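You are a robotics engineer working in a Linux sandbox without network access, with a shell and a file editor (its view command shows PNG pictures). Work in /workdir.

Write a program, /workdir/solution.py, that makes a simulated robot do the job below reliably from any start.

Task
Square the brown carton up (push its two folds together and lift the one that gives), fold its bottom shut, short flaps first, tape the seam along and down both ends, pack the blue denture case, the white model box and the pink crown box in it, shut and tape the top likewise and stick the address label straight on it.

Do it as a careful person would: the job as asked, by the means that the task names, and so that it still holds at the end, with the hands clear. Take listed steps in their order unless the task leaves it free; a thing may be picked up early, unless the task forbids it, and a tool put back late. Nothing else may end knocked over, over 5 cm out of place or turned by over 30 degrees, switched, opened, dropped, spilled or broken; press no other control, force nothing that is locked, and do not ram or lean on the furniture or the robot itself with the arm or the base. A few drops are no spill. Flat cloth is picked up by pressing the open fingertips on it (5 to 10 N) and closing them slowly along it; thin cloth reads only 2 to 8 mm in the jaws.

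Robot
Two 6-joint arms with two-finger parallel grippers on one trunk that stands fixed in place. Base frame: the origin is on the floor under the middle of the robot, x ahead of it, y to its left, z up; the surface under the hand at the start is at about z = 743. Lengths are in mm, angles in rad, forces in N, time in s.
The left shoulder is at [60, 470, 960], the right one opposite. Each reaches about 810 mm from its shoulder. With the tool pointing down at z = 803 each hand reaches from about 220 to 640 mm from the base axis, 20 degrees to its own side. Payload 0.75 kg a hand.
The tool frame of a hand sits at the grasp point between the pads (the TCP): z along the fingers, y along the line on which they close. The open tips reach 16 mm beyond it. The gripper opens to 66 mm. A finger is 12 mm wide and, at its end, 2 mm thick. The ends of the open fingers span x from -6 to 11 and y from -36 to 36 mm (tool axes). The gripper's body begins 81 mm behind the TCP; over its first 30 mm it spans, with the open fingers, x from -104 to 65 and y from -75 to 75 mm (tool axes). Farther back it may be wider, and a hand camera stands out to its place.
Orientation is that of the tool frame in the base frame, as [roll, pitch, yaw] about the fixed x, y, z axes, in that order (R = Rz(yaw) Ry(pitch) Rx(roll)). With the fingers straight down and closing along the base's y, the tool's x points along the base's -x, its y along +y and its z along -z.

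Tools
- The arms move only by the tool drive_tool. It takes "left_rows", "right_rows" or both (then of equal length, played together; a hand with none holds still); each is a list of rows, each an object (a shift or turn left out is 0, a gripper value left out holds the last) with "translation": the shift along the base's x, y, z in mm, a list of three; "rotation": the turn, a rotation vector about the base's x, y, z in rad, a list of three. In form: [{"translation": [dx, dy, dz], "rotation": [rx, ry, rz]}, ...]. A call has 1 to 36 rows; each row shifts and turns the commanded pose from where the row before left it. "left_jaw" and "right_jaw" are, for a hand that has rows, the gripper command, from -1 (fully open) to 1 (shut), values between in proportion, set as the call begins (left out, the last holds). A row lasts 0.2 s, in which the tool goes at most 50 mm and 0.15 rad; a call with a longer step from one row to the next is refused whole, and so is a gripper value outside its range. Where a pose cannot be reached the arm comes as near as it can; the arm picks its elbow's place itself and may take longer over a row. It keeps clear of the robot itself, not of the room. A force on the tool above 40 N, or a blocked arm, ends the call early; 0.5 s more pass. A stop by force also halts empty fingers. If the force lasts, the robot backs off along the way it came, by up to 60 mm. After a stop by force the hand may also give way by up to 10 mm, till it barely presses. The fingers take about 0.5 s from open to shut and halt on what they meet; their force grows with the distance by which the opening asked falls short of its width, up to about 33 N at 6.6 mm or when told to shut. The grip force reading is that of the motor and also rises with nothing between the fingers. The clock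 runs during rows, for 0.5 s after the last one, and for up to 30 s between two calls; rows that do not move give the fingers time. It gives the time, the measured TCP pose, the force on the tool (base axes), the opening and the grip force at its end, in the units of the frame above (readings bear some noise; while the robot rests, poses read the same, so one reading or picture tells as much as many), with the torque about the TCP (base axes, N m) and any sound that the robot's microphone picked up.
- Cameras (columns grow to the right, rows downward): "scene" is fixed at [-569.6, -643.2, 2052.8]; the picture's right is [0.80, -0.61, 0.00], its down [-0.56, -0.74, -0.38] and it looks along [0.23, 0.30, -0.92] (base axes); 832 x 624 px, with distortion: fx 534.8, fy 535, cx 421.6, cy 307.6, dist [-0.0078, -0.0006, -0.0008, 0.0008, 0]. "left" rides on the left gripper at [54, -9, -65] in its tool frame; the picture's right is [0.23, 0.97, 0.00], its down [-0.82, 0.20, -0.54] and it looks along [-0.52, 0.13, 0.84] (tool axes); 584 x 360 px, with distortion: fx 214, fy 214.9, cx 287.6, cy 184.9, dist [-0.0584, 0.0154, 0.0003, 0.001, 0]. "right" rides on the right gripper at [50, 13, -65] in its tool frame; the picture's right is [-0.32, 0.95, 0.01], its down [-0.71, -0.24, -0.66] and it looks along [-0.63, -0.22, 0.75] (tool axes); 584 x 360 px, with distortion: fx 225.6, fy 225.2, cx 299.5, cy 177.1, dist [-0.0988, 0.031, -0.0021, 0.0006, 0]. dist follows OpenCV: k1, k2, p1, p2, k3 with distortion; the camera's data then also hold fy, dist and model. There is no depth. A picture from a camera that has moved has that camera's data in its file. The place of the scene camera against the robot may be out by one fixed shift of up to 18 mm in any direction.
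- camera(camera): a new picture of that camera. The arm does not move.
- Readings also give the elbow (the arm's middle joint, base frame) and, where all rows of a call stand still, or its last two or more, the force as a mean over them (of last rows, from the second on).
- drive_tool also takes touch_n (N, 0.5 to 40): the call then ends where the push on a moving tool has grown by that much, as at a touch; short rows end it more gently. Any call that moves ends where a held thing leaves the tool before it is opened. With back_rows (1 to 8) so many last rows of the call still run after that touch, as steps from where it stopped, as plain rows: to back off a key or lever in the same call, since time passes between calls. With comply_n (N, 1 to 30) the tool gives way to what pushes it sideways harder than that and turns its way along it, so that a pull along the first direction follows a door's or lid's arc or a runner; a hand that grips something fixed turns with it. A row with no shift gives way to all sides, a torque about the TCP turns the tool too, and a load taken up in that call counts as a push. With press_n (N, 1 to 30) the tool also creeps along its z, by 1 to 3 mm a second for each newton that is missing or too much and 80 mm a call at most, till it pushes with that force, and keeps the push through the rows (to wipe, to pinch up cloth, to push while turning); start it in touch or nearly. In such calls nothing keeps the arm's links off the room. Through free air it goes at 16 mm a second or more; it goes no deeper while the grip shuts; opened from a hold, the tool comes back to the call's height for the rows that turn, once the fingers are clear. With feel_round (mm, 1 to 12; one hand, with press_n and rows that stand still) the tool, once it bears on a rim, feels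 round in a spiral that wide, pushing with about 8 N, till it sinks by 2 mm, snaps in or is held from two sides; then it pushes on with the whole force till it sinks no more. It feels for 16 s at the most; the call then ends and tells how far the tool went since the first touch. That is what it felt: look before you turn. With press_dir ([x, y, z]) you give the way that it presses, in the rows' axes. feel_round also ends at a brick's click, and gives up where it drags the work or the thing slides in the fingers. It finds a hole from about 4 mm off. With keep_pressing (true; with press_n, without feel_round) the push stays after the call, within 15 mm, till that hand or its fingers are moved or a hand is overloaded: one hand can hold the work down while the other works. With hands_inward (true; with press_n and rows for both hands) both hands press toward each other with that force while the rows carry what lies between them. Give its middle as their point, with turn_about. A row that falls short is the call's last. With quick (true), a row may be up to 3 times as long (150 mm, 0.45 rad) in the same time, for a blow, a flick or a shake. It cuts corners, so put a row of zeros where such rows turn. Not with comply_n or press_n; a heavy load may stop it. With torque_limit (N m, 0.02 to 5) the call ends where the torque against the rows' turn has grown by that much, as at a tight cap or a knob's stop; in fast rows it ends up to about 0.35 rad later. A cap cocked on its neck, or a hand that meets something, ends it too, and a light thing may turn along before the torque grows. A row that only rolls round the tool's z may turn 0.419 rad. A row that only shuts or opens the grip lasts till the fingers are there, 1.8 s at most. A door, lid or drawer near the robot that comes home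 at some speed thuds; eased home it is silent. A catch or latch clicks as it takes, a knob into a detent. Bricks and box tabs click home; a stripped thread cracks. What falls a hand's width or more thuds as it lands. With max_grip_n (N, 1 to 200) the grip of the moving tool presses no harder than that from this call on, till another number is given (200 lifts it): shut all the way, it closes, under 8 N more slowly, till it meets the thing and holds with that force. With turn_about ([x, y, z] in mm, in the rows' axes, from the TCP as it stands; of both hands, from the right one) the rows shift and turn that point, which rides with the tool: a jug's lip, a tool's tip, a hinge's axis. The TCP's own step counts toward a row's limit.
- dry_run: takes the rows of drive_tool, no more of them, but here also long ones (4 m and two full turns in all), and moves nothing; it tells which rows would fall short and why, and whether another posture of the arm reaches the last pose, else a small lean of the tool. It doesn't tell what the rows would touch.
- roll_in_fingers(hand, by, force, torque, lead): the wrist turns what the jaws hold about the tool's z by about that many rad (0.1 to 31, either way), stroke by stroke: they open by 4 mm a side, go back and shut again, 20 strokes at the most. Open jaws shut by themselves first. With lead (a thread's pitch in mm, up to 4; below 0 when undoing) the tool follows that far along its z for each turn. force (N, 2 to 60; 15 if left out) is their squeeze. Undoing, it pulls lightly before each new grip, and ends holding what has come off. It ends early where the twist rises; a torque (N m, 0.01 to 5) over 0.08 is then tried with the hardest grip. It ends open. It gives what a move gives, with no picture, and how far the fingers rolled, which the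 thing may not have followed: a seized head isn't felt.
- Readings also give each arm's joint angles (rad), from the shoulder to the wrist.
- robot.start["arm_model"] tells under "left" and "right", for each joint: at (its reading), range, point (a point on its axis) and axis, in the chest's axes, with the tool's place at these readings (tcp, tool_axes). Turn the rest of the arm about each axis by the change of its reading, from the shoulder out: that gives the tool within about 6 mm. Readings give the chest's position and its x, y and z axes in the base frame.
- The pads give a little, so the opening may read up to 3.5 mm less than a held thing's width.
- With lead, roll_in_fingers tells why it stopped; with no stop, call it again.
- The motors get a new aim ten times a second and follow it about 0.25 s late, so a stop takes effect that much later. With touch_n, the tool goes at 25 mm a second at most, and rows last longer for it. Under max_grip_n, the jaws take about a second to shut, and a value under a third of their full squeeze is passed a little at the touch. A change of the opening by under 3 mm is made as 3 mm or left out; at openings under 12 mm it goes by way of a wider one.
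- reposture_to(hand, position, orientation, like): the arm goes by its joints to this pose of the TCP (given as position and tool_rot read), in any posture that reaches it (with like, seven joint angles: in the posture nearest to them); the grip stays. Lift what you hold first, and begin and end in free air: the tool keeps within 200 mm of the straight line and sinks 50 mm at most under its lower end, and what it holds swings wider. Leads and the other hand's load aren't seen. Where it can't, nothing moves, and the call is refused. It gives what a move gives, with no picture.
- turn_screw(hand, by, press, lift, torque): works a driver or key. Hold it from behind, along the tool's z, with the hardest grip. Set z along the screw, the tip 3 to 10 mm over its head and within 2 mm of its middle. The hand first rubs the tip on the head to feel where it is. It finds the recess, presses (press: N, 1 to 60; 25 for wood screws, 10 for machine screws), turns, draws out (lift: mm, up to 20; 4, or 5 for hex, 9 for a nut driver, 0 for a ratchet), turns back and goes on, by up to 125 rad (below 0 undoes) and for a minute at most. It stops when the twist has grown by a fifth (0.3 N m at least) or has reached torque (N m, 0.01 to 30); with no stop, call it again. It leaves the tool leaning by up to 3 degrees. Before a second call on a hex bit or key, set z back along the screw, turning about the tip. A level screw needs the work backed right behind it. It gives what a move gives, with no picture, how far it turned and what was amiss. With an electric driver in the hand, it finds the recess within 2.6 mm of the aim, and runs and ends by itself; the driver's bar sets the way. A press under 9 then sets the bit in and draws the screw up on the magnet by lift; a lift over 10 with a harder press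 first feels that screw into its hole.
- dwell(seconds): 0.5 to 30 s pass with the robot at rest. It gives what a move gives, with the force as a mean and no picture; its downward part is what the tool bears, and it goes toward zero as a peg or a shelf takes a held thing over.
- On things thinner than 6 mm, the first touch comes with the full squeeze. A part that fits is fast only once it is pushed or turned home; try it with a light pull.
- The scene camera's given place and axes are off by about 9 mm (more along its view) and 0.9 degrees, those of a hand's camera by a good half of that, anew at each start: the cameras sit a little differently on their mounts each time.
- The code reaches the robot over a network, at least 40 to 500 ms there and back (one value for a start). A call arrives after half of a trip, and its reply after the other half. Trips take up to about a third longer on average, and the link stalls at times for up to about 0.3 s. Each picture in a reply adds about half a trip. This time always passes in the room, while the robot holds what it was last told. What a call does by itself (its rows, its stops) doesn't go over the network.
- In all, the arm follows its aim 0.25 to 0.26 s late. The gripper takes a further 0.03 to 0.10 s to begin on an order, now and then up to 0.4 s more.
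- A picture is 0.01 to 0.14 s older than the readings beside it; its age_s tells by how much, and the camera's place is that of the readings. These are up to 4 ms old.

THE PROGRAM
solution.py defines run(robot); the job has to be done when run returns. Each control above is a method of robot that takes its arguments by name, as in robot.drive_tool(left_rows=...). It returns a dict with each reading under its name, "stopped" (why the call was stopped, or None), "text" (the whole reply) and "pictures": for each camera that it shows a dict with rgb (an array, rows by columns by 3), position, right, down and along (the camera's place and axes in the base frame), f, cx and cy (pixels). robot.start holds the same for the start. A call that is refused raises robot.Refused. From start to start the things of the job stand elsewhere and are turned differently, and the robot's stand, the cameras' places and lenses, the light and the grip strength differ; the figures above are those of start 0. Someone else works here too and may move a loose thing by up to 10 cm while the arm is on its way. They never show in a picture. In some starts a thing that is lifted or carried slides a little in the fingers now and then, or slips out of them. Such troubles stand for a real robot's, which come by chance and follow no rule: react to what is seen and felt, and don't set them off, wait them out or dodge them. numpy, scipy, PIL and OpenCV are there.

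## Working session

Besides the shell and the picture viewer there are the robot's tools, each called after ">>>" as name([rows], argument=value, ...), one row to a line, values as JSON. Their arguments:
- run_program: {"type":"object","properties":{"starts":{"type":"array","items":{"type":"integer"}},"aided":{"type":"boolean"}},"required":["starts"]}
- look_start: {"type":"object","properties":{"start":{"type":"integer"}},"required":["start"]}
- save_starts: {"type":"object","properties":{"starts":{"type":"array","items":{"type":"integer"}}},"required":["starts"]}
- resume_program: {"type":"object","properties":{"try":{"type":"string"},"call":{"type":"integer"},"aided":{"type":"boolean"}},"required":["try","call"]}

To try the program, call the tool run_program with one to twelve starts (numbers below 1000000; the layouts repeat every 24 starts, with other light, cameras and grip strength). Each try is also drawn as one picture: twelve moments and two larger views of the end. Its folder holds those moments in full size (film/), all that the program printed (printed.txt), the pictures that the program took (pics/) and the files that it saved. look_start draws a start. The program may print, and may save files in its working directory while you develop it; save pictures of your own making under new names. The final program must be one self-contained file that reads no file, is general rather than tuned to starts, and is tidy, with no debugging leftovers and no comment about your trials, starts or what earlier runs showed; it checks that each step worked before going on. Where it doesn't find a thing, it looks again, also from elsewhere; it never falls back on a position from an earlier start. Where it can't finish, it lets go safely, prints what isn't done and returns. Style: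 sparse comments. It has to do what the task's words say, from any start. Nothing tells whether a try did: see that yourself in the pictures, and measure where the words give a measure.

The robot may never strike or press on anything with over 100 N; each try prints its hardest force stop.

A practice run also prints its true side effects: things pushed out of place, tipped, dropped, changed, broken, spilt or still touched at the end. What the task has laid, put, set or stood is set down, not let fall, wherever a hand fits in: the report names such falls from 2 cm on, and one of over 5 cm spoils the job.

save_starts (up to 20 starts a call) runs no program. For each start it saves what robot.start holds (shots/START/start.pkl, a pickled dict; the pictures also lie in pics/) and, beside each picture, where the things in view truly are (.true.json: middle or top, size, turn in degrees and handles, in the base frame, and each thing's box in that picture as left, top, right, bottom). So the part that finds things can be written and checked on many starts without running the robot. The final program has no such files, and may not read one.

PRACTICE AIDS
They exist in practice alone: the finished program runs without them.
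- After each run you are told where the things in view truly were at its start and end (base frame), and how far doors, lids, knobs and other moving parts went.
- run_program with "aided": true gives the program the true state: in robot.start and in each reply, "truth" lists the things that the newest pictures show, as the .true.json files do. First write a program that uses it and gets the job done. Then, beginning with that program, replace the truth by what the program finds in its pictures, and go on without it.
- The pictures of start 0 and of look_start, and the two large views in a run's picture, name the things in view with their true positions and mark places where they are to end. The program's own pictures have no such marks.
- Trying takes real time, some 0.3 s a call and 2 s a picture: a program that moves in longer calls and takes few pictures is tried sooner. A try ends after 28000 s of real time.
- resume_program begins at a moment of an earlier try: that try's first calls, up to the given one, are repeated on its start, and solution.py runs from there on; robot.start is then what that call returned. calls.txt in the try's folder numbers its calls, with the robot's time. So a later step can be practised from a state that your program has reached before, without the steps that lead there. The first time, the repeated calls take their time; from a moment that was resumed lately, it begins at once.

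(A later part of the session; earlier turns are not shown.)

```bash
cd /workdir && cat src/y_job.py src/f_bench.py
```

```text
# ---------------------------------------------------------------- the job

class Job(Squaring, Folding, Taping, Packing, Labelling):
    def work_margin(self, rim):
        return min([self.gun_room(rim) - 15] + [self.margin(ways, 'carton') for ways in self.folding_ways(rim)]
                   + [self.margin(ways, 'carton', self.gun.name) for ways in self.taping_ways(rim)])

    def clear_space(self):
        """Moves aside a box that leaves the carton no spot within easy reach of both hands."""
        margin = lambda spot: min(self.work_margin(spot.raised(HEIGHT + FLAP)), self.standing_room(spot) - 20,
                                  self.landing_room(spot, 34), self.lifting_margin(self.carton.turned(spot), spot) + 10)
        for _ in range(3):
            boxes = {box.name: self.things.pop(box.name) for box in self.boxes}
            best, cleared = choose(self.work_spots(), margin, 18, 30)
            self.things.update(boxes)
            if choose(self.work_spots(), margin, 13, 30)[1] >= min(cleared - 5, 13):
                return
            wanted = [Block(best @ Pose(10 * EY), (LENGTH + 100, WIDTH + 20, 200))]
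            box = choose(sorted(self.boxes, key=lambda b: wanted[0].distance(b.x[:3])), lambda b: self.plan_fetching(b)[0][0], 4)[0]
            taker = min(self.arms, key=lambda arm: distance(arm, box.x[:3]))
            if not self.attempt(lambda: self.move_box(box, taker, wanted, lambda spot: wanted[0].distance(spot.p) - 70)):
                self.recover(box)

    def turn(self, spots, later):
        for gap, play in zip((CLAMP, 26, 46, CLAMP), (18, 45, 70, 70)):
            if self.carton.x[4] > SKEW and self.carton.lying:
                self.square()
            self.slide_for(self.turning_spots, lambda spot: 3 * self.lifting_margin(self.carton, spot), (play, 0))
            if self.turn_over(spots(), later, gap):
                return
        raise Failed('the carton does not turn over')

    def stand_on_top(self):
        self.turn(self.work_spots, lambda spot: self.work_margin(spot.raised(HEIGHT + FLAP)) / 2)

    def lay_on_side(self):
        self.turn(lambda: self.turning_spots(flaps=45), lambda spot: self.plan_turn(self.carton.turned(spot), spot)[1])

    def stand_upright(self):
        def later(spot):
            upright = self.carton.turned(spot)
            return min(self.fetching_margin(box, upright.blocks(upright.x)) - unhindered[box] + 10 for box in self.boxes)

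        unhindered = {box: self.fetching_margin(box, []) for box in self.boxes}
        self.turn(self.packing_spots, later)

    def keep_in_reach(self):
        """Slides the carton to where both hands can fold, tape and label it."""
        def margin(spot):
            rim = spot.raised(self.carton.rim.p[2] - self.floor)
            return min(self.work_margin(rim), 2 * self.plan_label(rim)[1] + 2 if self.packed else 99)
        self.slide_for(self.work_spots, margin, (6, 2, 0))

    def finish(self):
        """Puts down what the hands still hold and takes them clear."""
        if len(self.right.load) and not self.in_hand:
            self.put_gun_away()
        for box in self.boxes:
            self.put_back(box)
        for arm in self.arms:
            self.attempt(lambda: self.station(arm))
        self.attempt(lambda: self.jaws(dict.fromkeys(self.free_arms(), OPEN)))


def run(robot):
    job = Job(robot)
    stages = [('find the things', job.survey), ('square the carton up', job.clear_space, job.square),
              ('fold the bottom shut', job.stand_on_top, job.keep_in_reach, job.fold_flaps), ('tape the bottom', job.keep_in_reach, job.tape),
              ('pack the three things', job.lay_on_side, job.stand_upright, job.pack),
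              ('fold the top shut', job.keep_in_reach, job.fold_flaps), ('tape the top', job.keep_in_reach, job.tape),
              ('stick the label on', job.stick_label)]
    try:
        while stages:
            for step in stages[0][1:]:
                step()
            del stages[0]
    except (Failed, robot.Refused) as trouble:
        print(f'Stopped: {trouble}. Not done: {", ".join(stage[0] for stage in stages)}.')
    job.finish()
# ---------------------------------------------------------------- the bench

SURVEY = ((330, 400, 1040, 0, 0, 0), (280, 390, 1000, 30, -35, 0), (400, 330, 950, 38, -30, 0), (300, 260, 1000, 10, 0, -50),
          (290, 130, 1060, 5, -10, 0), (230, -30, 1000, 35, -35, 0), (330, 20, 1020, 20, -50, -25), (430, -110, 960, 48, -45, 0),
          (430, -30, 1110, 45, -50, -20), (420, 130, 1050, 15, -85, 0), (570, 200, 1110, 35, -55, 20), (450, 330, 1190, 25, -35, 0),
          (440, 300, 1060, 25, -85, 30), (480, 280, 1180, 60, -50, 175), (400, 180, 1040, 50, -90, 170), (480, -40, 1000, 55, -35, 170),
          (350, 20, 1060, 45, -25, 150), (340, 260, 1050, 45, -10, 160))
AREA = (130, -720), (820, 470)
SURE = 0.4


def distance(arm, points):
    return norm((points - arm.shoulder)[..., :2], axis=-1)


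def beyond(value, limit, scale):
    return (np.maximum(value - limit, 0) / scale) ** 2


def choose(options, margins, enough=8, most=60, least=-np.inf):
    """The first option with enough margin, or else the best one. Of several margins the smallest counts.
    The search goes on for longer while no option has the least margin."""
    best = None, -np.inf
    for count, option in enumerate(options, 1):
        value = np.inf
        if all((value := min(value, margin(option))) > best[1] for margin in np.atleast_1d(margins)):
            best = option, value
        if best[1] >= enough or count >= most * (5 if best[1] < least else 1):
            break
    return best


def mendable(margin):
    """A shortfall counts for little if it can still be made good."""
    return max(margin, margin / 20)


def straight_edge(depth, inside):
    """The depth at which the points change most sharply from outside to inside, and how many of them do."""
    counts, edges = np.histogram(depth, np.arange(-500, 501, 5), weights=inside - 0.5)
    steps = np.convolve(counts, np.repeat((1, -1), 3), 'valid')
    return edges[steps.argmax() + 3], steps.max()


class Bench(Rig):
    """Knows where the things are and where there is room for them."""

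    def __init__(self, robot):
        super().__init__(robot)
        self.carton, self.gun, self.label = Carton(), Gun(), Label()
        self.boxes = [Box('blue denture case', (83, 57, 38), 8, 'blue', 'white', (0.625, 0.425, 0)),
                      Box('white model box', (78, 54, 46), 0, 'white', 'green', (1, 0.3, 0.35)),
                      Box('pink crown box', (45, 37, 25), 4.5, 'pink', 'white', (0.74, 0.415, 0))]
        self.floor, self.space, self.gun_home = BENCH, None, None
        self.things['table'] = [span((0, -1000, 0), (1000, 1000, BENCH + 160)), span((570, -1000, 0), (1000, 1000, BENCH + 290))]

    def both(self, way):
        """The values of way for the carton's left end (-1) and its right end (1), by arm."""
        return {self.left: way(-1), self.right: way(1)}

    def pictures(self, *arms):
        self.note(self.robot.dwell(seconds=0.5), [])
        return [View(self, arm, self.robot.camera(camera=arm.name)['pictures'][arm.name]) for arm in arms]

    def station(self, arm, x=300, y=480, z=1060, tilt=0, bearing=0, roll=0):
        self.reach({arm: [Pose((x, y * arm.side, z), pointing(tilt, bearing * arm.side, roll * arm.side))]})

    def tour(self, shift):
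        views = []
        for arm in self.arms:
            self.station(self.other(arm))
            for station in SURVEY:
                self.station(arm, *station + shift * vec(20, -40, 15, 0, 10, 15))
                views += self.pictures(arm)
        return views

    def survey(self):
        things = [self.carton, self.gun, self.label] + self.boxes
        views = [View(self, arm, self.robot.start['pictures'][arm.name]) for arm in self.arms]
        for attempt in range(2):
            views += self.tour(attempt)
            for gate in (0.2, 0.012):
                cloud = calibrate(self.arms, views, gate)
            for arm in self.arms:
                balance(arm, views)
            for thing in things:
                if self.accept(thing, *thing.find(views[-2 * len(SURVEY):], AREA, self.floor)) and thing is self.carton:
                    self.floor = thing.x[2]
            missing = [thing.name for thing in things if thing.x is None]
            if not missing:
                break
        else:
            raise Failed('not found: ' + ', '.join(missing))
        self.gun_home = self.gun.x
        self.things['feeder'] = [self.label.feeder]
        for box in self.boxes:
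            box.decoy = Block(frame(self.label.x), (140, 110, 160))  # the label looks like a box that shows a blank face
        self.things['table'] = [span((0, -1000, 0), (1000, 1000, self.floor))]
        self.map_clutter(cloud)
        self.map_table(views)

    def accept(self, thing, x, score):
        if score > SURE:
            self.put(thing, x)
        return score > SURE

    def put(self, thing, x):
        thing.x, self.things[thing.name] = x, thing.blocks(x)

    def map_clutter(self, points):
        """Keeps the points that belong to no known thing. The higher one is, the more neighbours it needs to be believed."""
        height, balls = points[:, 2] - self.floor, np.insert(points, 3, 20, 1)
        known = self.around('clutter') + [Block(frame(self.carton.x), (LENGTH + WIDTH, HEIGHT + 2 * FLAP, 600))]
        believed = (height < 290) & ((cdist(points, points) < 45).sum(1) > height / 60)
        self.things['clutter'] = [balls[believed & (clearance(balls[:, None], known) > 0)]]

    def map_table(self, views):
        points, bare, seen = grid(*AREA, 5, self.floor), 0, 0
        border = frame(self.carton.x) @ rim_points(195, 140)
        for view in views:
            tones, inside = view.pick(view.tone, border)
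            if inside.mean() > 0.4:
                tone, inside_all = view.pick(cv2.blur(view.tone, (3, 3)), points)
                bare += inside_all & (norm((tone - np.median(tones[inside], axis=0)) / (0.4, 0.14, 0.14), axis=-1) < 1)
                seen += inside_all
        covers = [block for thing in self.boxes + [self.carton, self.gun] for block in self.things[thing.name]]
        bare, covered = bare > 0.35 * seen, np.min([block.distance(points) for block in covers], axis=0) < 12
        free = ndimage.binary_opening(ndimage.binary_closing(bare | covered, iterations=2), iterations=2)
        yaw = max(range(-30, 31), key=lambda a: straight_edge(points[~covered] @ rz(a)[:, 0], bare[~covered])[1])
        for depth in (points @ rz(yaw)[:, 0], points @ -rz(yaw)[:, 1]):
            free &= depth > straight_edge(depth[~covered], bare[~covered])[0]
        self.space = 5 * (ndimage.distance_transform_edt(free) - ndimage.distance_transform_edt(~free))

    def elbow_room(self, points, *but):
        """How far points on the table lie from the things on it."""
        balls = np.concatenate([points + 15 * UP, np.zeros(points.shape[:-1] + (1,))], -1)
        return clearance(balls[..., None, :], self.around('table', 'clutter', *but))

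    def table_room(self, points):
        column, row = np.moveaxis((points[..., :2] - AREA[0]) / 5, -1, 0)
        return ndimage.map_coordinates(self.space, [row, column], order=1, cval=-99)

    def spots(self, cost, yaws, cell=20):
        """Frames on the table, the cheapest first. The cost gets a function that places points in all frames."""
        cells = grid((240, -320), (640, 300), cell, self.floor).reshape(-1, 1, 3)
        costs = np.array([cost(lambda points: cells + np.reshape(points, (-1, 3)) @ rz(yaw).T, yaw) for yaw in yaws])
        for k, i in zip(*np.unravel_index(np.argsort(costs, axis=None), costs.shape)):
            yield Pose(cells[i, 0], rz(yaws[k]))

    def margin(self, ways, *but, gap=None):
        return min(arm.plan(poses, self.around(*but), gap)[0] for arm, poses in ways.items())

    def look(self, target, arms, away, attempt=0, slopes=(58, 48, 38)):
        arms = [arm for arm in arms if distance(arm, target) < 850] or arms[:1]
        for arm in sorted(arms, key=lambda arm: arm.side * arm.pose.p[1]):
            others = self.obstacles(arm)
            bearing = heading(target - arm.shoulder) + arm.side * (0, 35, -30)[attempt % 3]
            options = (looking(arm, target, bearing + arm.side * b, slope, away + more)
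                       for more in (0, 50, 100, 170) for b in (0, 25, -25) for slope in slopes)
            self.reach({arm: [choose(options, lambda pose: arm.plan([pose], others, OPEN)[0], 20)[0]]}, OPEN)
        return self.pictures(*arms)

    def locate(self, thing, arms=None, height=0, away=300, reach=150):
        """Looks at a thing anew, from further sides until it is found."""
        views, place = [], thing.x[:3]
        arms = arms or [min(self.free_arms(), key=lambda arm: distance(arm, place) + norm(arm.pose.p - place))]
        for attempt in range(3):
            views += self.look(place + UP * height, arms, away + 30 * attempt, attempt)
            if len(views) > 1 and self.accept(thing, *thing.find(views, (thing.x - reach, thing.x + reach), self.floor)):
                return views
        raise Failed(f'the {thing.name} is not to be seen')

    def search(self, thing):
        """Looks for a thing near its last place and then all over the table."""
        with contextlib.suppress(Failed):
            return self.locate(thing)
        thing.tumbled = True
        self.things.pop(thing.name, None)
        views = [view for arm in self.free_arms() for y in (0, 350) for attempt in range(2)
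                 for view in self.look(vec(450, y * arm.side, self.floor), [arm], 430, attempt)]
        thing.x = thing.find(views, AREA, self.floor)[0]
        return self.locate(thing)

    def confirm(self, thing, arm):
        """Makes sure from close by that a thing has not been moved."""
        outline = Outline(thing.blocks, thing.x, self.pictures(arm), step=4)
        guesses = [thing.x] + outline.sweep(thing.x, 9, range(-4, 5, 2), 1.5)
        x, share = max((outline.refine(x, (2, 2, 1, 2), (4, 3, 2, 1.5, 1)) for x in guesses), key=lambda f: f[1])
        if not self.accept(thing, x, share - 0.13):
            raise Failed(f'the {thing.name} is not where it was')

    def attempt(self, step):
        """Tells whether the step got through, and takes the hands back if not."""
        try:
            step()
        except Failed as trouble:
            trace('trouble', trouble, [f.name for f in traceback.extract_tb(trouble.__traceback__)[1:]])
            print(f'Setback: {trouble}.')
            with contextlib.suppress(Failed):
                self.back_off()
            return False
        return True

    def locate_carton(self):
        return self.locate(self.carton, self.free_arms(), self.carton.middle(self.carton.x).p[2] - self.floor, 370, 300)
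```

```bash
cd /workdir && cat src/g_turn.py src/i_fold.py
```

```text
# ---------------------------------------------------------------- turning and sliding the carton

def inward(end, tilt, swing=0):
    """A tool that comes from one end of the carton and, if swung, from the robot's side."""
    return pointing(tilt, 90 + end * (90 - swing))


def clamp_pose(middle, end, grip, out=0, steeper=0):
    """Both fingertips against an end wall. They bear a load only if they meet it nearly head-on."""
    y, z, roll, tilt = grip
    return middle @ tip_at((end * (105 + out), y, z), rx(roll) @ inward(end, 90 - tilt - steeper), 3)


def clamping_way(stages, end, grip):
    return ([clamp_pose(stages[0], end, grip, 22, 16).raised(60), clamp_pose(stages[0], end, grip, 13, 4)]
            + [clamp_pose(stage, end, grip) for stage in stages]
            + [clamp_pose(stages[-1], end, grip, 15, 6), clamp_pose(stages[-1], end, grip, 32, 18).raised(90)])


def turning_grips(carton):
    place = (-44, 22) if not carton.lying else (-26, 43) if carton.lower else (-12, 44)
    return [(*place, roll, 12) for roll in ((74, 66, 82, 58, 90, 48) if carton.lying and carton.lower else (45, 60, 33))]


CLAMP = 36
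YAWS = range(-94, -60, 6)


class Turning(Bench):
    def room_cost(self, placed, yaw, border, flaps=0):
        outline = placed(rim_points(104, 74 + flaps / 2) - EY * flaps / 2)
        return (((yaw + 79) / 15) ** 2 + beyond(-self.table_room(placed(rim_points(104, 74))).min(1), -border, 8)
                + beyond(-self.elbow_room(outline, 'carton').min(1), -45, 12))

    def turning_spots(self, **room):
        return self.spots(lambda placed, yaw: self.room_cost(placed, yaw, 10, **room)
                          + beyond(distance(self.left, placed(NONE)[:, 0]), 640, 60)
                          + beyond(distance(self.right, placed(NONE)[:, 0]), 490, 35), YAWS)

    def work_spots(self):
        """Spots around the one at which the two arms have the most play for folding and taping."""
        return self.spots(lambda placed, yaw: self.room_cost(placed, yaw, 24) + ((yaw + 84) / 5) ** 2
                          + ((distance(self.left, placed(NONE)[:, 0]) - 678) / 22) ** 2
                          + ((distance(self.right, placed(NONE)[:, 0]) - 475) / 25) ** 2, range(-95, -74, 4))

    def standing_room(self, *spots):
        outlines = np.array([spot @ rim_points(104, 74) for spot in spots])
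        return min(self.elbow_room(outlines, 'carton').min(), self.table_room(outlines).min() + 25)

    def landing_room(self, spot, swing):
        """The room behind a carton that comes down aslant, with its foot swung out that far."""
        return self.elbow_room(spot @ (rim_points(104, 74) + swing * EY), 'carton').min()

    def clamping_ways(self, stages, grips):
        found = self.both(lambda e: choose((clamping_way(stages, e, grip) for grip in grips),
                                           lambda way: self.margin({self.arms[e > 0]: way}, 'carton', gap=CLAMP)))
        return {arm: way for arm, (way, _) in found.items()}, min(margin for _, margin in found.values())

    def lifting_margin(self, carton, spot):
        middle = spot.raised(carton.middle(np.zeros(5)).p[2])
        return self.clamping_ways([middle, middle.raised(55)], turning_grips(carton))[1]

    def plan_turn(self, carton, spot):
        grips = turning_grips(carton)
        near, far = HEIGHT / 2 + FLAP * (carton.flaps[NEAR] < 45), HEIGHT / 2 + FLAP * (not carton.lower)
        bulk = span((0, -74, -far - 1), (0, 74, near + 1)).corners @ rx(90 * carton.lying).T
        start = frame(carton.x) @ Pose(EX * sind(carton.x[4]) * grips[0][carton.lying])
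        stages = [start.raised(carton.middle(carton.x).p[2] - self.floor)]
        for t, lift in [(0, 12), (0, 55)] + [(t, 55) for t in np.linspace(0, 1, 7)[1:]] + [(1, 12), (1, 0)]:
            stage = start.toward(spot, t) @ Pose(R=rx(-90 * t))
            stages.append(stage.raised(lift - (bulk @ stage.R[2]).min()))
        ways, margin = self.clamping_ways(stages, grips)
        swing = carton.lying * (22 if carton.lower else 42)
        return ways, min(margin, 2 * self.standing_room(spot) - 20, self.landing_room(spot, swing))

    def plan_slide(self, spot):
        top = WIDTH if self.carton.lying else self.carton.rim.p[2] - self.floor
        start = frame(self.carton.x) @ Pose(EX * sind(self.carton.x[4]) * 50 * self.carton.lying)
        stages = [start.toward(spot, t) for t in np.linspace(0, 1, 10)] + [spot]
        ways, margin = self.clamping_ways(stages, [(0, top - 21, 0, tilt) for tilt in (12, 22, 33, 48)])
        return ways, min(margin, self.standing_room(*stages) - min(self.standing_room(start) - 5, 3))

    def clamp(self, ways, gap):
        self.reach(ways, gap)
        self.move({arm: way[1] for arm, way in ways.items()})
        self.settle(*self.arms, within=2)
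        self.move({arm: way[2] for arm, way in ways.items()}, 5)
        for first, last in ((2, 2), (3, 5), (6, 8), (9, 11), (12, 12)):
            squeeze = 6.5 * unit(ways[self.right][last].p - ways[self.left][last].p)
            self.move({arm: way[first:last + 1] for arm, way in ways.items()}, 6 if first == last else 15, hold=2 * (first == last),
                      pushes=self.both(lambda e: -e * squeeze))
        self.press(self.both(lambda e: NONE))
        self.move({arm: way[13:] for arm, way in ways.items()}, 15)

    def turn_over(self, spots, later, gap):
        """Takes the carton between both hands and gives it a quarter turn away from the robot. Tells whether it turned."""
        spot, _ = choose(spots, (lambda s: 2 * self.standing_room(s) - 20, lambda s: mendable(later(s)),
                                 lambda s: self.plan_turn(self.carton, s)[1]), least=3)
        trace('turn to', spot.p[:2], round(spot.yaw), round(_))
        outcomes = self.carton.turned(spot), self.carton
        self.attempt(lambda: self.clamp(self.plan_turn(self.carton, spot)[0], gap))
        self.things['carton'] += outcomes[0].blocks(outcomes[0].x)
        views = self.look(outcomes[0].middle(outcomes[0].x).p, self.arms, 370)
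        self.carton, _ = choose(outcomes, lambda carton: carton.find(views, None, self.floor)[1], 0.5)
        self.locate_carton()
        return self.carton is outcomes[0]

    def slide_for(self, spots, margin, levels):
        """Slides the carton to a better spot while its margin for the next step is too small."""
        for enough in levels:
            here = margin(frame(self.carton.x))
            if here >= enough:
                return
            spot, better = choose(spots(), (margin, lambda s: 4 * self.plan_slide(s)[1]), 18, least=3)
            trace('turn to', 'slide', spot.p[:2], round(spot.yaw), round(here), round(better))
            if better < here + 3:
                return
            if self.attempt(lambda: self.clamp(self.plan_slide(spot)[0], 56)):
                self.put(self.carton, changed(self.carton.x, range(4), (*spot.p, spot.yaw)))
            self.locate_carton()


# ---------------------------------------------------------------- folding

def short_flap_pose(rim, end, angle, off=0):
    tilt = np.interp(angle, (26, 78, 86, 100), (82, 30, 30, 46))
    point = vec(102 * end, 0, -3.5) + ry(-end * angle) @ vec(end * (2 + off), 0, 40)
    return rim @ tip_at(point, inward(end, tilt), 3 + 5 * np.clip((tilt + angle - 90) / 4, -1, 1))


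def pinch_pose(rim, end, angle, up=4, back=0, inset=0):
    """Fingers astride the foot of a long flap, the inner one on the short flap."""
    return (rim @ Pose((66 * end, (72 - inset) * end, 0), rx(end * angle)) @ tip_at(up * UP, inward(end, 47))).ahead(-back)


def long_flap_pose(rim, end, side, angle, off=0):
    """The back of a finger against a long flap."""
    point = vec(20 * end, 72 * side, 0) + rx(side * angle) @ vec(0, side * (2 + off), 55 - angle / 7)
    tilt = np.interp(norm((rim @ (EY * 72 * side) - SHOULDER * (1, -end, 1))[:2]), (680, 750), (40, 56))
    return rim @ tip_at(point + EY * side * 9 * min(1, 2.5 * cosd(angle)), inward(end, tilt, 10 * (side < 0)), 8)


def long_flap_push(rim, side, angle):
    return rim.R @ rx(side * angle) @ EY * -side


class Folding(Bench):
    def folding_ways(self, rim, sides=1):
        return [self.both(lambda e: [short_flap_pose(rim, e, 0, 35)] + [short_flap_pose(rim, e, a) for a in (0, 45, 86, 100)]),
                self.both(lambda e: [pinch_pose(rim, e, 0).raised(100)] + [pinch_pose(rim, e, a) for a in (0, 45)]),
                self.both(lambda e: [long_flap_pose(rim, e, sides * e, 20, 25).ahead(-60)]
                          + [long_flap_pose(rim, e, sides * e, a) for a in (20, 90)])]

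    def fold_short_flaps(self):
        rim = self.carton.rim
        self.reach(self.folding_ways(rim)[0], 62)
        self.move(self.both(lambda e: short_flap_pose(rim, e, 0, 10)))
        self.settle(*self.arms, within=2)
        self.move(self.both(lambda e: short_flap_pose(rim, e, 0)), 5)
        for angles, force in (((12, 24), 3), ((36, 48), 4), ((58, 68), 4.5), ((77, 86), 5), ((93, 100), 5.5)):
            self.move(self.both(lambda e: [short_flap_pose(rim, e, a) for a in angles]), 7,
                      pushes=self.both(lambda e: rim.R @ ry(-e * angles[1]) @ EX * -force * e))
        self.bear_down(9)
        self.move(self.both(lambda e: [short_flap_pose(rim, e, a, 3) for a in (80, 65)]), 10,
                  pushes=self.both(lambda e: NONE))
        self.lift(90)
        self.put(self.carton, changed(self.carton.x, [5 + LEFT, 5 + RIGHT], 48))

    def shove(self, poses, ways, force):
        """Moves soft arms against a springy flap, adding force until they arrive. Returns that force."""
        self.move(poses, 7, pushes={arm: way * force for arm, way in ways.items()})
        for _ in range(3):
            lag = np.mean([arm.lag @ way for arm, way in ways.items()])
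            if abs(lag) < 3 or self.stopped:
                break
            force = np.clip(force + 0.8 * lag / np.mean([arm.spring(arm.goal_q, way) @ way for arm, way in ways.items()]), 0, 10)
            self.press({arm: way * force for arm, way in ways.items()}, 1)
        if lag > 20 and force == 10:
            raise Failed('a long flap jams')
        return force

    def start_long_flaps(self):
        """Holds the short flaps down while the long ones are bent over them, and creases the near one."""
        left, right = self.arms
        rim = self.carton.rim
        rest = {-1: self.carton.flaps[NEAR], 1: self.carton.flaps[FAR]}
        pinch = lambda angle, *how: self.both(lambda e: pinch_pose(rim, e, max(angle, rest[e]), *how))

        def leave(arm):
            self.move({arm: pinch(22)[arm]}, pushes={arm: NONE})
            self.jaws({arm: 20}, 2)
            self.move({arm: pinch(22, 12, 0, 5)[arm]}, gaps={arm: 42}, hold=2)  # a finger that rubs the flap lifts the carton
            self.move({arm: pinch(22, 62, 55, 5)[arm]}, 20)

        self.reach(self.folding_ways(rim)[1], 30)
        self.move(pinch(0, 84, 6, 3))
        self.settle(left, right)
        self.move(pinch(0, 22, 7, 3), 12)
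        self.move(pinch(0, 3, 0, 3), 8, pushes=self.both(lambda e: -4.5 * UP))
        self.bear_down(10)
        self.move(pinch(0), gaps=self.both(lambda e: 0), hold=3, max_grip_n=200)
        for angle in (24, 36, 47):
            self.move(pinch(angle), spin=0.07)
            if max(left.width, right.width) > 10:
                self.move(pinch(0), spin=0.07)
                raise Failed('a long flap jams')
        leave(left)
        self.move({left: [long_flap_pose(rim, -1, -1, 20, 30).ahead(-50).raised(15), long_flap_pose(rim, -1, -1, 20, 12)]}, gaps={left: 14})
        force = 4
        for angle in (40, 65, 88):
            force = self.shove({left: long_flap_pose(rim, -1, -1, angle)}, {left: long_flap_push(rim, -1, angle)}, force + 1)
        self.move({left: [long_flap_pose(rim, -1, -1, 50, 20).ahead(-back) for back in (0, 90)]}, 12, pushes={left: NONE})
        leave(right)
        self.put(self.carton, vec(*self.carton.x[:5], 80, 80, 44, 22))

    def crease_long_flaps(self):
        rim, force = self.carton.rim, 4
        sides, _ = choose((1, -1), lambda k: self.margin(self.folding_ways(rim, k)[2], 'carton'), 12)
        rest = {-sides: self.carton.flaps[NEAR], sides: self.carton.flaps[FAR]}
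        self.reach(self.folding_ways(rim, sides)[2], 14)
        self.move(self.both(lambda e: long_flap_pose(rim, e, sides * e, rest[e], 14)))
        for part in (0.15, 0.45, 0.75, 1):
            angles = {e: a + part * (88 - a) for e, a in rest.items()}
            force = self.shove(self.both(lambda e: long_flap_pose(rim, e, sides * e, angles[e])),
                               self.both(lambda e: long_flap_push(rim, sides * e, angles[e])), force + 0.7)
        self.move(self.both(lambda e: long_flap_pose(rim, e, sides * e, 50, 20)), 12, pushes=self.both(lambda e: NONE))
        self.lift(50)
        self.put(self.carton, vec(*self.carton.x[:5], 85, 85, 44, 44))

    def fold_flaps(self):
        """Creases all four flaps, the short ones first, going by the angles at which they are seen to rest."""
        for _ in range(9):
            short, long = self.carton.flaps[:NEAR], self.carton.flaps[NEAR:]
            if long.min() > 34:
                return
            if long.max() > 28:
                self.attempt(self.crease_long_flaps)
            else:
                self.attempt(self.start_long_flaps if short.min() > 28 or long.max() > 12 else self.fold_short_flaps)
            self.locate_carton()
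        raise Failed('the flaps do not fold')
```

```bash
cd /workdir && cat src/d_fit.py src/e_things.py
```

```text
# ---------------------------------------------------------------- fitting blocks to pictures

class Outline:
    """The edges of shape(x), a list of blocks. The parameters x begin with a position and a yaw."""

    def __init__(self, shape, x, views, screens=(), step=8):
        self.shape, self.views, self.screens = shape, views, list(screens)
        self.samples = [block.edges(step) for block in shape(x)]

    def points(self, blocks):
        return np.vstack([b.pose @ (s[:, 0] * b.size / 2) for b, s in zip(blocks, self.samples)])

    def seen(self, x, cell=6):
        """For each view: the numbers, places, pixels and normals of the samples in sight, one to a cell of pixels."""
        blocks = self.shape(x)
        points = self.points(blocks)
        along, facing = np.vstack([s[:, 1:] @ b.pose.R.T for b, s in zip(blocks, self.samples)]).transpose(1, 0, 2)
        for view in self.views:
            rays = unit(points - view.pose.p)
            own = np.flatnonzero(view.pick(view.clear, points)[1] & (abs((rays * facing).sum(1)) < 0.13)
                                 & (abs((rays * along).sum(1)) < 0.96))
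            for block in blocks + self.screens:
                own = own[~block.hides(view.pose.p, points[own])]
            if len(own) > 5:
                own = own[np.unique(view.project(points[own])[0] // cell @ (1, 1e5), return_index=True)[1]]
                pixels = view.project(points[own])[0]
                yield view, own, points[own], pixels, unit(view.project(points[own] + along[own])[0] - pixels)[:, ::-1] * (1, -1)

    @staticmethod
    def support(view, pixels, normals):
        column, row = np.moveaxis(np.clip(pixels / 2 + 0.5, 0, np.array(view.lines.shape[:0:-1]) - 1).astype(int), -1, 0)
        return view.lines[np.rint(heading(normals.T) / 15).astype(int) % 12, row, column].sum(-1, dtype=float) - 0.06 * len(normals)

    def score(self, x):
        return sum(self.support(view, pixels, normals) for view, _, _, pixels, normals in self.seen(x))

    def sweep(self, x, reach, turns, cell=4):
        """The best few of all shifts within reach at each of the turns."""
        shifts = grid((-reach, -reach), (reach + 1, reach + 1), max(cell, reach / 22), 0)
        scores = np.zeros((len(turns),) + shifts.shape[:2])
        for score, yaw in zip(scores, turns):
            for view, _, points, _, normals in self.seen(changed(x, 3, x[3] + yaw)):
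                score += self.support(view, view.project(points[::2] + shifts[:, :, None])[0], normals[::2])
        peaks = sorted(np.argwhere(scores == ndimage.maximum_filter(scores, 5)), key=lambda p: -scores[tuple(p)])
        return [np.concatenate([x[:3] + shifts[i, j], [x[3] + turns[k]], x[4:]]) for k, i, j in peaks[:3]]

    def best(self, x, options):
        """The best of many options that are seen much like x."""
        points = np.array([self.points(self.shape(option)) for option in options])
        return options[np.argmax(sum(self.support(view, view.project(points[:, own])[0], normals)
                                     for view, own, _, _, normals in self.seen(x)))]

    def scan(self, x, index, values):
        return max((changed(x, index, v) for v in values), key=self.score)

    def refine(self, x, spread, widths=(3, 2, 1.5, 1, 1, 0.8)):
        """Draws the edges to those in the pictures. Returns x and the share of the samples that lie on one."""
        start, spread, share = x, np.array(spread, float), 0
        free = np.flatnonzero(spread)
        offsets = np.arange(-7, 7.1, 0.5)
        for width in widths:
            nearby = np.array([self.points(self.shape(changed(x, i, x[i] + 0.1))) for i in free])
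            H, g, hits = np.diag(spread[free] ** -2.0), (start - x)[free] / spread[free] ** 2, [[False]]
            for view, own, points, pixels, normals in self.seen(x, 1):
                across = pixels[:, None] + offsets[:, None] * normals[:, None]
                profile = sum(cv2.remap(view.tone, (across + t * normals[:, None, ::-1] * (1, -1)).astype(np.float32),
                                        None, cv2.INTER_LINEAR) for t in (-1.5, 0, 1.5)) / 3
                slope = norm(profile[:, 2:] - profile[:, :-2], axis=-1)
                before, here, after = slope[:, :-2], slope[:, 1:-1], slope[:, 2:]
                place = offsets[2:-2] + 0.25 * (after - before) / np.maximum(2 * here - before - after, 1e-6)
                clearness = (here >= np.maximum(before, after)) * here ** 2 / (here ** 2 + 0.03 ** 2)
                weight = clearness * np.exp(-0.5 * (place / width) ** 2)
                weight /= weight.sum(1, keepdims=True) + 0.3
                J = ((view.project(nearby[:, own])[0] - pixels) * normals).sum(-1) * 10
                H += J * weight.sum(1) @ J.T / width ** 2
                g += J @ (weight * place).sum(1) / width ** 2
                close = np.maximum(view.focus[0] / norm(points - view.pose.p, axis=1, keepdims=True), 1)
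                hits.append(((clearness > 0.4) & (abs(place) < close)).any(1))
            x, share = changed(x, free, x[free] + np.linalg.solve(H, g)), np.concatenate(hits).mean()
        return x, share


def changed(x, index, value):
    x = np.array(x, float)
    x[index] = value
    return x


def grid(low, high, cell, z):
    return np.stack(np.meshgrid(np.arange(low[0], high[0], cell), np.arange(low[1], high[1], cell), [float(z)]), -1)[:, :, 0]


def vote(views, points, colour):
    """The share of the views in which each point has the colour."""
    values, seen = zip(*(view.pick(view.mask(colour).astype(np.float32), points) for view in views))
    return (np.array(values) * seen).sum(0) / (np.sum(seen, 0) + 0.03 * len(views))


def match(points, marks, yaws):
    """Where on a level grid a pattern fits best. Its marks are lines, each with a map that is high along them."""
    cell, best = points[0, 1, 0] - points[0, 0, 0], (-1, None)
    for yaw in yaws:
        score = 1
        for lines, layer in marks:
            dots = np.vstack([np.linspace(a, b, int(norm(vec(*a) - b)) + 1) for a, b in lines]) @ rz(yaw)[:2, :2].T / cell
            half = int(abs(dots).max()) + 1.5
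            kernel = np.histogram2d(dots[:, 1], dots[:, 0], np.arange(-half, half + 1))[0] / len(dots)
            layer = (layer(yaw) if callable(layer) else layer).astype(np.float32)
            score = score * cv2.filter2D(layer, -1, kernel, borderType=cv2.BORDER_CONSTANT)
        if score.max() > best[0]:
            best = score.max(), Pose(points.reshape(-1, 3)[score.argmax()], rz(yaw))
    return best[1], abs(best[0]) ** (1 / len(marks))


def loop(corners):
    return list(zip(corners, np.roll(corners, 1, 0)))


def oblong(length, width, y=0):
    return loop(vec((1, 1), (1, -1), (-1, -1), (-1, 1)) * (length / 2, width / 2) + (0, y))


def circle(radius):
    return loop([rz(a)[:2, 0] * radius for a in range(0, 360, 30)])


def rim_points(half_length, half_width):
    return np.vstack([np.linspace((*a, 0), (*b, 0), 9)[1:] for a, b in oblong(2 * half_length, 2 * half_width)])


# ---------------------------------------------------------------- the things

BENCH, FEEDER = 743, 75
LENGTH, WIDTH, HEIGHT, FLAP, BOARD = 200, 140, 91, 71, 4
SIDES = LEFT, RIGHT, NEAR, FAR = range(4)


def frame(x):
    return Pose(x[:3], rz(x[3]))


class Carton:
    """Its x holds the point of the table under its middle, its yaw, its skew and the angles of the four flaps
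    that are up or, while it lies, toward the robot. Its length runs from the left arm to the right one."""
    name = 'carton'

    def __init__(self):
        self.x, self.lying, self.lower, self.taped = None, True, 0, False

    def middle(self, x):
        if self.lying:
            return frame(x) @ Pose(UP * (WIDTH / 2 * cosd(x[4]) + BOARD), rx(90))
        return frame(x).raised(HEIGHT / 2 + (BOARD / 2 if self.lower else FLAP))

    @property
    def rim(self):
        return self.middle(self.x).raised(HEIGHT / 2)

    @property
    def flaps(self):
        return self.x[5:]

    def blocks(self, x):
        across, pose, blocks = rz(-x[4]) @ EY * WIDTH / 2, self.middle(x), []
        for side, wall in enumerate((Pose(-EX * LENGTH / 2, rz(180 - x[4])), Pose(EX * LENGTH / 2, rz(-x[4])),
                                     Pose(-across, rz(-90)), Pose(across, rz(90)))):
            wall = pose @ wall @ Pose(EX * BOARD / 2)
            length, top = (WIDTH, HEIGHT / 2 - 3.5) if side < NEAR else (LENGTH, HEIGHT / 2)
            blocks.append(Block(wall, (BOARD, length, 2 * top)))
            for end, angle in ((1, x[5 + side]), (-1, self.lower)):
                hinge = wall @ Pose(UP * end * top, ry(-end * angle))
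                blocks.append(Block(hinge.ahead(end * FLAP / 2), (BOARD, length - 6, FLAP)))
        return blocks

    def turned(self, spot):
        """The carton after a quarter turn away from the robot."""
        other = copy.copy(self)
        other.lying, other.lower, other.taped = not self.lying, self.lower if self.lying else 90, False
        other.x = vec(*spot.p, spot.yaw, 2, 0, 0, 0, 0)
        return other

    def find(self, views, area, floor):
        if self.x is None:
            return self.find_flat(views, area, floor)
        outline = Outline(self.blocks, self.x, views, step=12)
        found = (self.find_flat(views, area, floor) if self.x[4] > 85
                 else self.fit(outline, outline.sweep(self.x, 44, range(-15, 16, 3))))
        if found[1] > 0.48:
            return found
        guesses = [x for skew in ((0,) if self.lower or self.taped else range(0, 81 if self.lying else 41, 10))
                   for x in outline.sweep(changed(self.x, 4, skew), 140, range(-48, 49, 6))]
        return max(found, self.fit(outline, sorted(guesses, key=outline.score)[-5:]), key=lambda f: f[1])

    def fit(self, outline, guesses, again=True):
        fixed, found = self.lying or self.taped, []
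        for x in guesses:
            lean = vec(*rz(x[3])[:, 0] * -self.lying * WIDTH / 2 * sind(1) * cosd(x[4]), 0, 1, 0, 0, 0, 0)
            x = max((x + k * lean for k in range(-12, 13, 2) if not (k and (self.lower or self.taped))), key=outline.score)
            for side in () if fixed else SIDES:
                angles = [a for a in range(-12, 91, 3) if side >= NEAR or abs(a - self.flaps[side]) < 36]
                x = outline.scan(x, 5 + side, angles)
            found.append(outline.refine(x, (8, 8, 0.3, 4, 4) + (0 if fixed else 6,) * 4))
        rating = lambda f: outline.score(f[0]) * f[1]
        best = max(found, key=rating)
        if again and best[1] < 0.75:
            return max(best, self.fit(outline, [changed(best[0], [3, 4], best[0][3:5] + d) for d in (-3, 3)], False), key=rating)
        return best

    def find_flat(self, views, area, floor):
        creases = [((-170, y), (170, y)) for y in (-115, -44, 44, 115)]
        folds = [((x, -115), (x, 115)) for x in (-170, 170)] + [((x, 45 * s), (x, 115 * s)) for x in (-34, -26) for s in (-1, 1)]
        found = []
        for z in (-2, 8, 18) if self.x is None else (9,):
            points = grid(*area, 4, floor + z)
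            tones, seen = zip(*(view.pick(view.tone, points) for view in views))
            seen = ndimage.binary_erosion(seen, np.ones((1, 3, 3)))[..., None]
            u, v = ((g * seen).sum(0) / (seen.sum(0) + 0.1 * len(views)) for g in np.gradient(tones, axis=(2, 1)))
            slope = [(a * b).sum(-1).astype(np.float32) for a, b in ((u, u), (u, v), (v, v))]
            found.append(match(points, [(folds, lambda yaw: ridges(slope, yaw, 0.02)),
                                        (creases, lambda yaw: ridges(slope, yaw + 90, 0.02))], range(-170, 10, 2)))
        pose, _ = max(found, key=lambda f: f[1])
        x = vec(*pose.raised(-10).p, pose.yaw, 88, 0, 0, 0, 0)
        x, share = Outline(self.blocks, x, views, step=16).refine(x, (9, 9, 9 if self.x is None else 0.3, 3))
        return x, 1.25 * share


class Box:
    """One of the things to pack. Its x holds the middle of its bottom, its yaw and its size."""

    def __init__(self, name, size, radius, colour, patch_colour, patch):
        self.name, self.size, self.radius = name, vec(*size), radius
        self.colour, self.patch_colour, self.patch = colour, patch_colour, patch
        self.x, self.tumbled, self.upright, self.decoy = None, False, True, None

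    def blocks(self, x):
        length, width, y = self.patch * x[[4, 5, 5]] * self.upright
        body = frame(x).raised(x[6] / 2), x[4:7]
        return [Rounded(*body, self.radius) if self.radius else Block(*body),
                Block(frame(x) @ Pose((0, y, x[6])), (length, width, 0))]

    def find(self, views, area, floor):
        found = []
        for order in ([0, 1, 2], [0, 1, 2], [0, 2, 1], [1, 2, 0])[:4 if self.tumbled else 1]:
            self.upright = not found
            found.append((*self.find_lying(views, area, floor, self.size[order]), self.upright))
        x, score, self.upright = max(found, key=lambda f: f[1])
        return x, score

    def find_lying(self, views, area, floor, size):
        points, (length, width, y) = grid(*area, 2.5, floor + size[2]), self.patch * size[[0, 1, 1]] * self.upright
        body = vote(views, points, self.colour) * (self.upright or self.decoy.distance(points) > 0)
        parts = [(oblong(0.82 * size[0], 0.72 * size[1] - y, -y / 2), body), (oblong(*size[:2] + 20), 1 - body)]
        if self.upright:
            parts.append((oblong(0.8 * length, 0.6 * width, y), vote(views, points, self.patch_colour)))
        pose, score = match(points, parts, range(0, 360 if y else 180, 6))
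        x = vec(*pose.p[:2], floor, pose.yaw, *size)
        outline = Outline(self.blocks, x, nearest(views, pose.p), step=5)
        x, share = outline.refine(outline.sweep(x, 4, range(-12, 13, 4))[0], (5, 5, 0.3, 6, 3, 2, 2), (2, 1.5, 1, 0.8, 0.8))
        return x, min(score if self.upright else score ** 3, share)


class Label:
    """The label on its feeder; its x axis leads from the free end to the feeder."""
    name = 'address label'
    x = None

    @staticmethod
    def blocks(x):
        return [Block(frame(x), (114, 76, 0)), Block(frame(x) @ Pose(-3 * EX), (20, 62, 0))]

    @property
    def feeder(self):
        return Block(frame(self.x) @ Pose((32, 0, -38)), (110, 120, 74))

    def find(self, views, area, floor):
        points = grid(*area, 3, floor + FEEDER)
        white = vote(views, points, 'white')
        pose, score = match(points, [(oblong(12, 54), vote(views, points, 'red')), (oblong(104, 68), white),
                                     (oblong(134, 96), 1 - white)], range(-90, 90, 4))
        x = vec(*pose.p, pose.yaw)
        x, share = Outline(self.blocks, x, nearest(views, pose.p)).refine(x, (5, 5, 3, 4))
        return x, min(score, share)


class Gun:
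    """The tape gun. Its origin is the middle of the roller; its x axis leads from the handle to it and z out of the hub.
    Its x holds the middle of the roll and the yaw, roll and pitch."""
    name = 'tape gun'
    hub, handle = vec(-106, 60, 1), vec(-236, 36, 0)
    parts = (Drum(Pose(hub), (110, 110, 50)), Drum(Pose(hub), (76, 76, 50.2)), Drum(Pose(), (23, 23, 52)),
             Block(Pose((-233, 36, 0)), (126, 21, 29)), Wedge(Pose((-88, 36.5, -27.5)), (190, 81, 2)))
    x, tumbled = None, False

    def pose(self, x):
        return frame(x) @ Pose(R=rx(x[4]) @ ry(x[5])) @ Pose(-self.hub)

    def level(self, x):
        """The pose of a gun that lies flat, hub up, with its handle in the same place."""
        return Pose(self.pose(x) @ self.handle, rz(x[3])) @ Pose(-self.handle)

    def blocks(self, x):
        return [self.pose(x) @ part for part in self.parts]

    def find(self, views, area, floor):
        points, found = grid(*area, 4, floor + 54), []
        red, brown, handle = vote(views, points, 'red'), vote(views, points, 'brown'), vote(views, points - 18 * UP, 'red')
        for roll, bare in ((0, slice(12)), (180, slice(9, 11)))[:1 + self.tumbled]:
            pose, score = match(points, [(circle(28)[bare], red), (circle(47)[bare], brown), (circle(66), 1 - red),
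                                         ([[(x, -24 * cosd(roll)) for x in (-180, -80)]], handle)], range(0, 360, 4))
            x = vec(*pose.p[:2], floor + 29 - roll / 60, pose.yaw, roll, 0)
            outline = Outline(self.blocks, x, nearest(views, pose.p))
            x, share = outline.refine(outline.sweep(x, 8, range(-12, 13, 2))[0], (5, 5, 2, 4) + (4, 4) * self.tumbled)
            found.append((x, min(score, share)))
        return max(found, key=lambda f: f[1])


class HeldGun(Gun):
    """Its x holds how far the gun has slipped in the fingers, and its swing, pry and twist between them."""
    bulk = vec((0, 0, 14, 15), (0, 0, -14, 15), (-35, 18, 0, 30), (-180, 36, 0, 18),
               *[(30 * cosd(a) - 107, 30 * sind(a) + 60, 0, 29) for a in range(0, 360, 60)])
    x = vec(-3, 1, 0, 133, 0, 0)

    def __init__(self, arm):
        self.arm = arm

    @staticmethod
    def grip(x):
        return Pose(x[:3] + Gun.handle, rx(x[5]) @ rz(-x[4]) @ pointing(x[3])).ahead(-13)

    def find(self, views):
        hand = self.arm.pose
        shape = lambda x: [pose @ part for pose in [hand @ self.grip(x).inv()] for part in self.parts]
        outline = Outline(shape, self.x, views)
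        x, pries = changed(self.x, [1, 5], (1, 0)), np.arange(-8, 11, 1.5)
        x = outline.best(x, [changed(x, [3, 4], (swing, pry)) for swing in np.arange(95, 165, 1.5) for pry in pries])
        x = outline.best(x, [changed(x, [0, 4], (x[0] + slip, pry)) for slip in range(-30, 25, 6) for pry in pries])
        x = outline.best(x, [changed(x, [0, 2, 3], (x[0] + slip, sunk, x[3] - (sunk - x[2]) / 2.4 + swing))
                             for slip in (-6, 0, 6) for sunk in range(-12, 29, 4) for swing in np.arange(-3, 4, 1.5)])
        return outline.refine(x, (6, 2, 4, 3, 3, 3))


def nearest(views, point, count=8):
    return sorted((v for v in views if v.pick(v.clear, point[None])[1][0]), key=lambda v: norm(v.pose.p - point))[:count]
```

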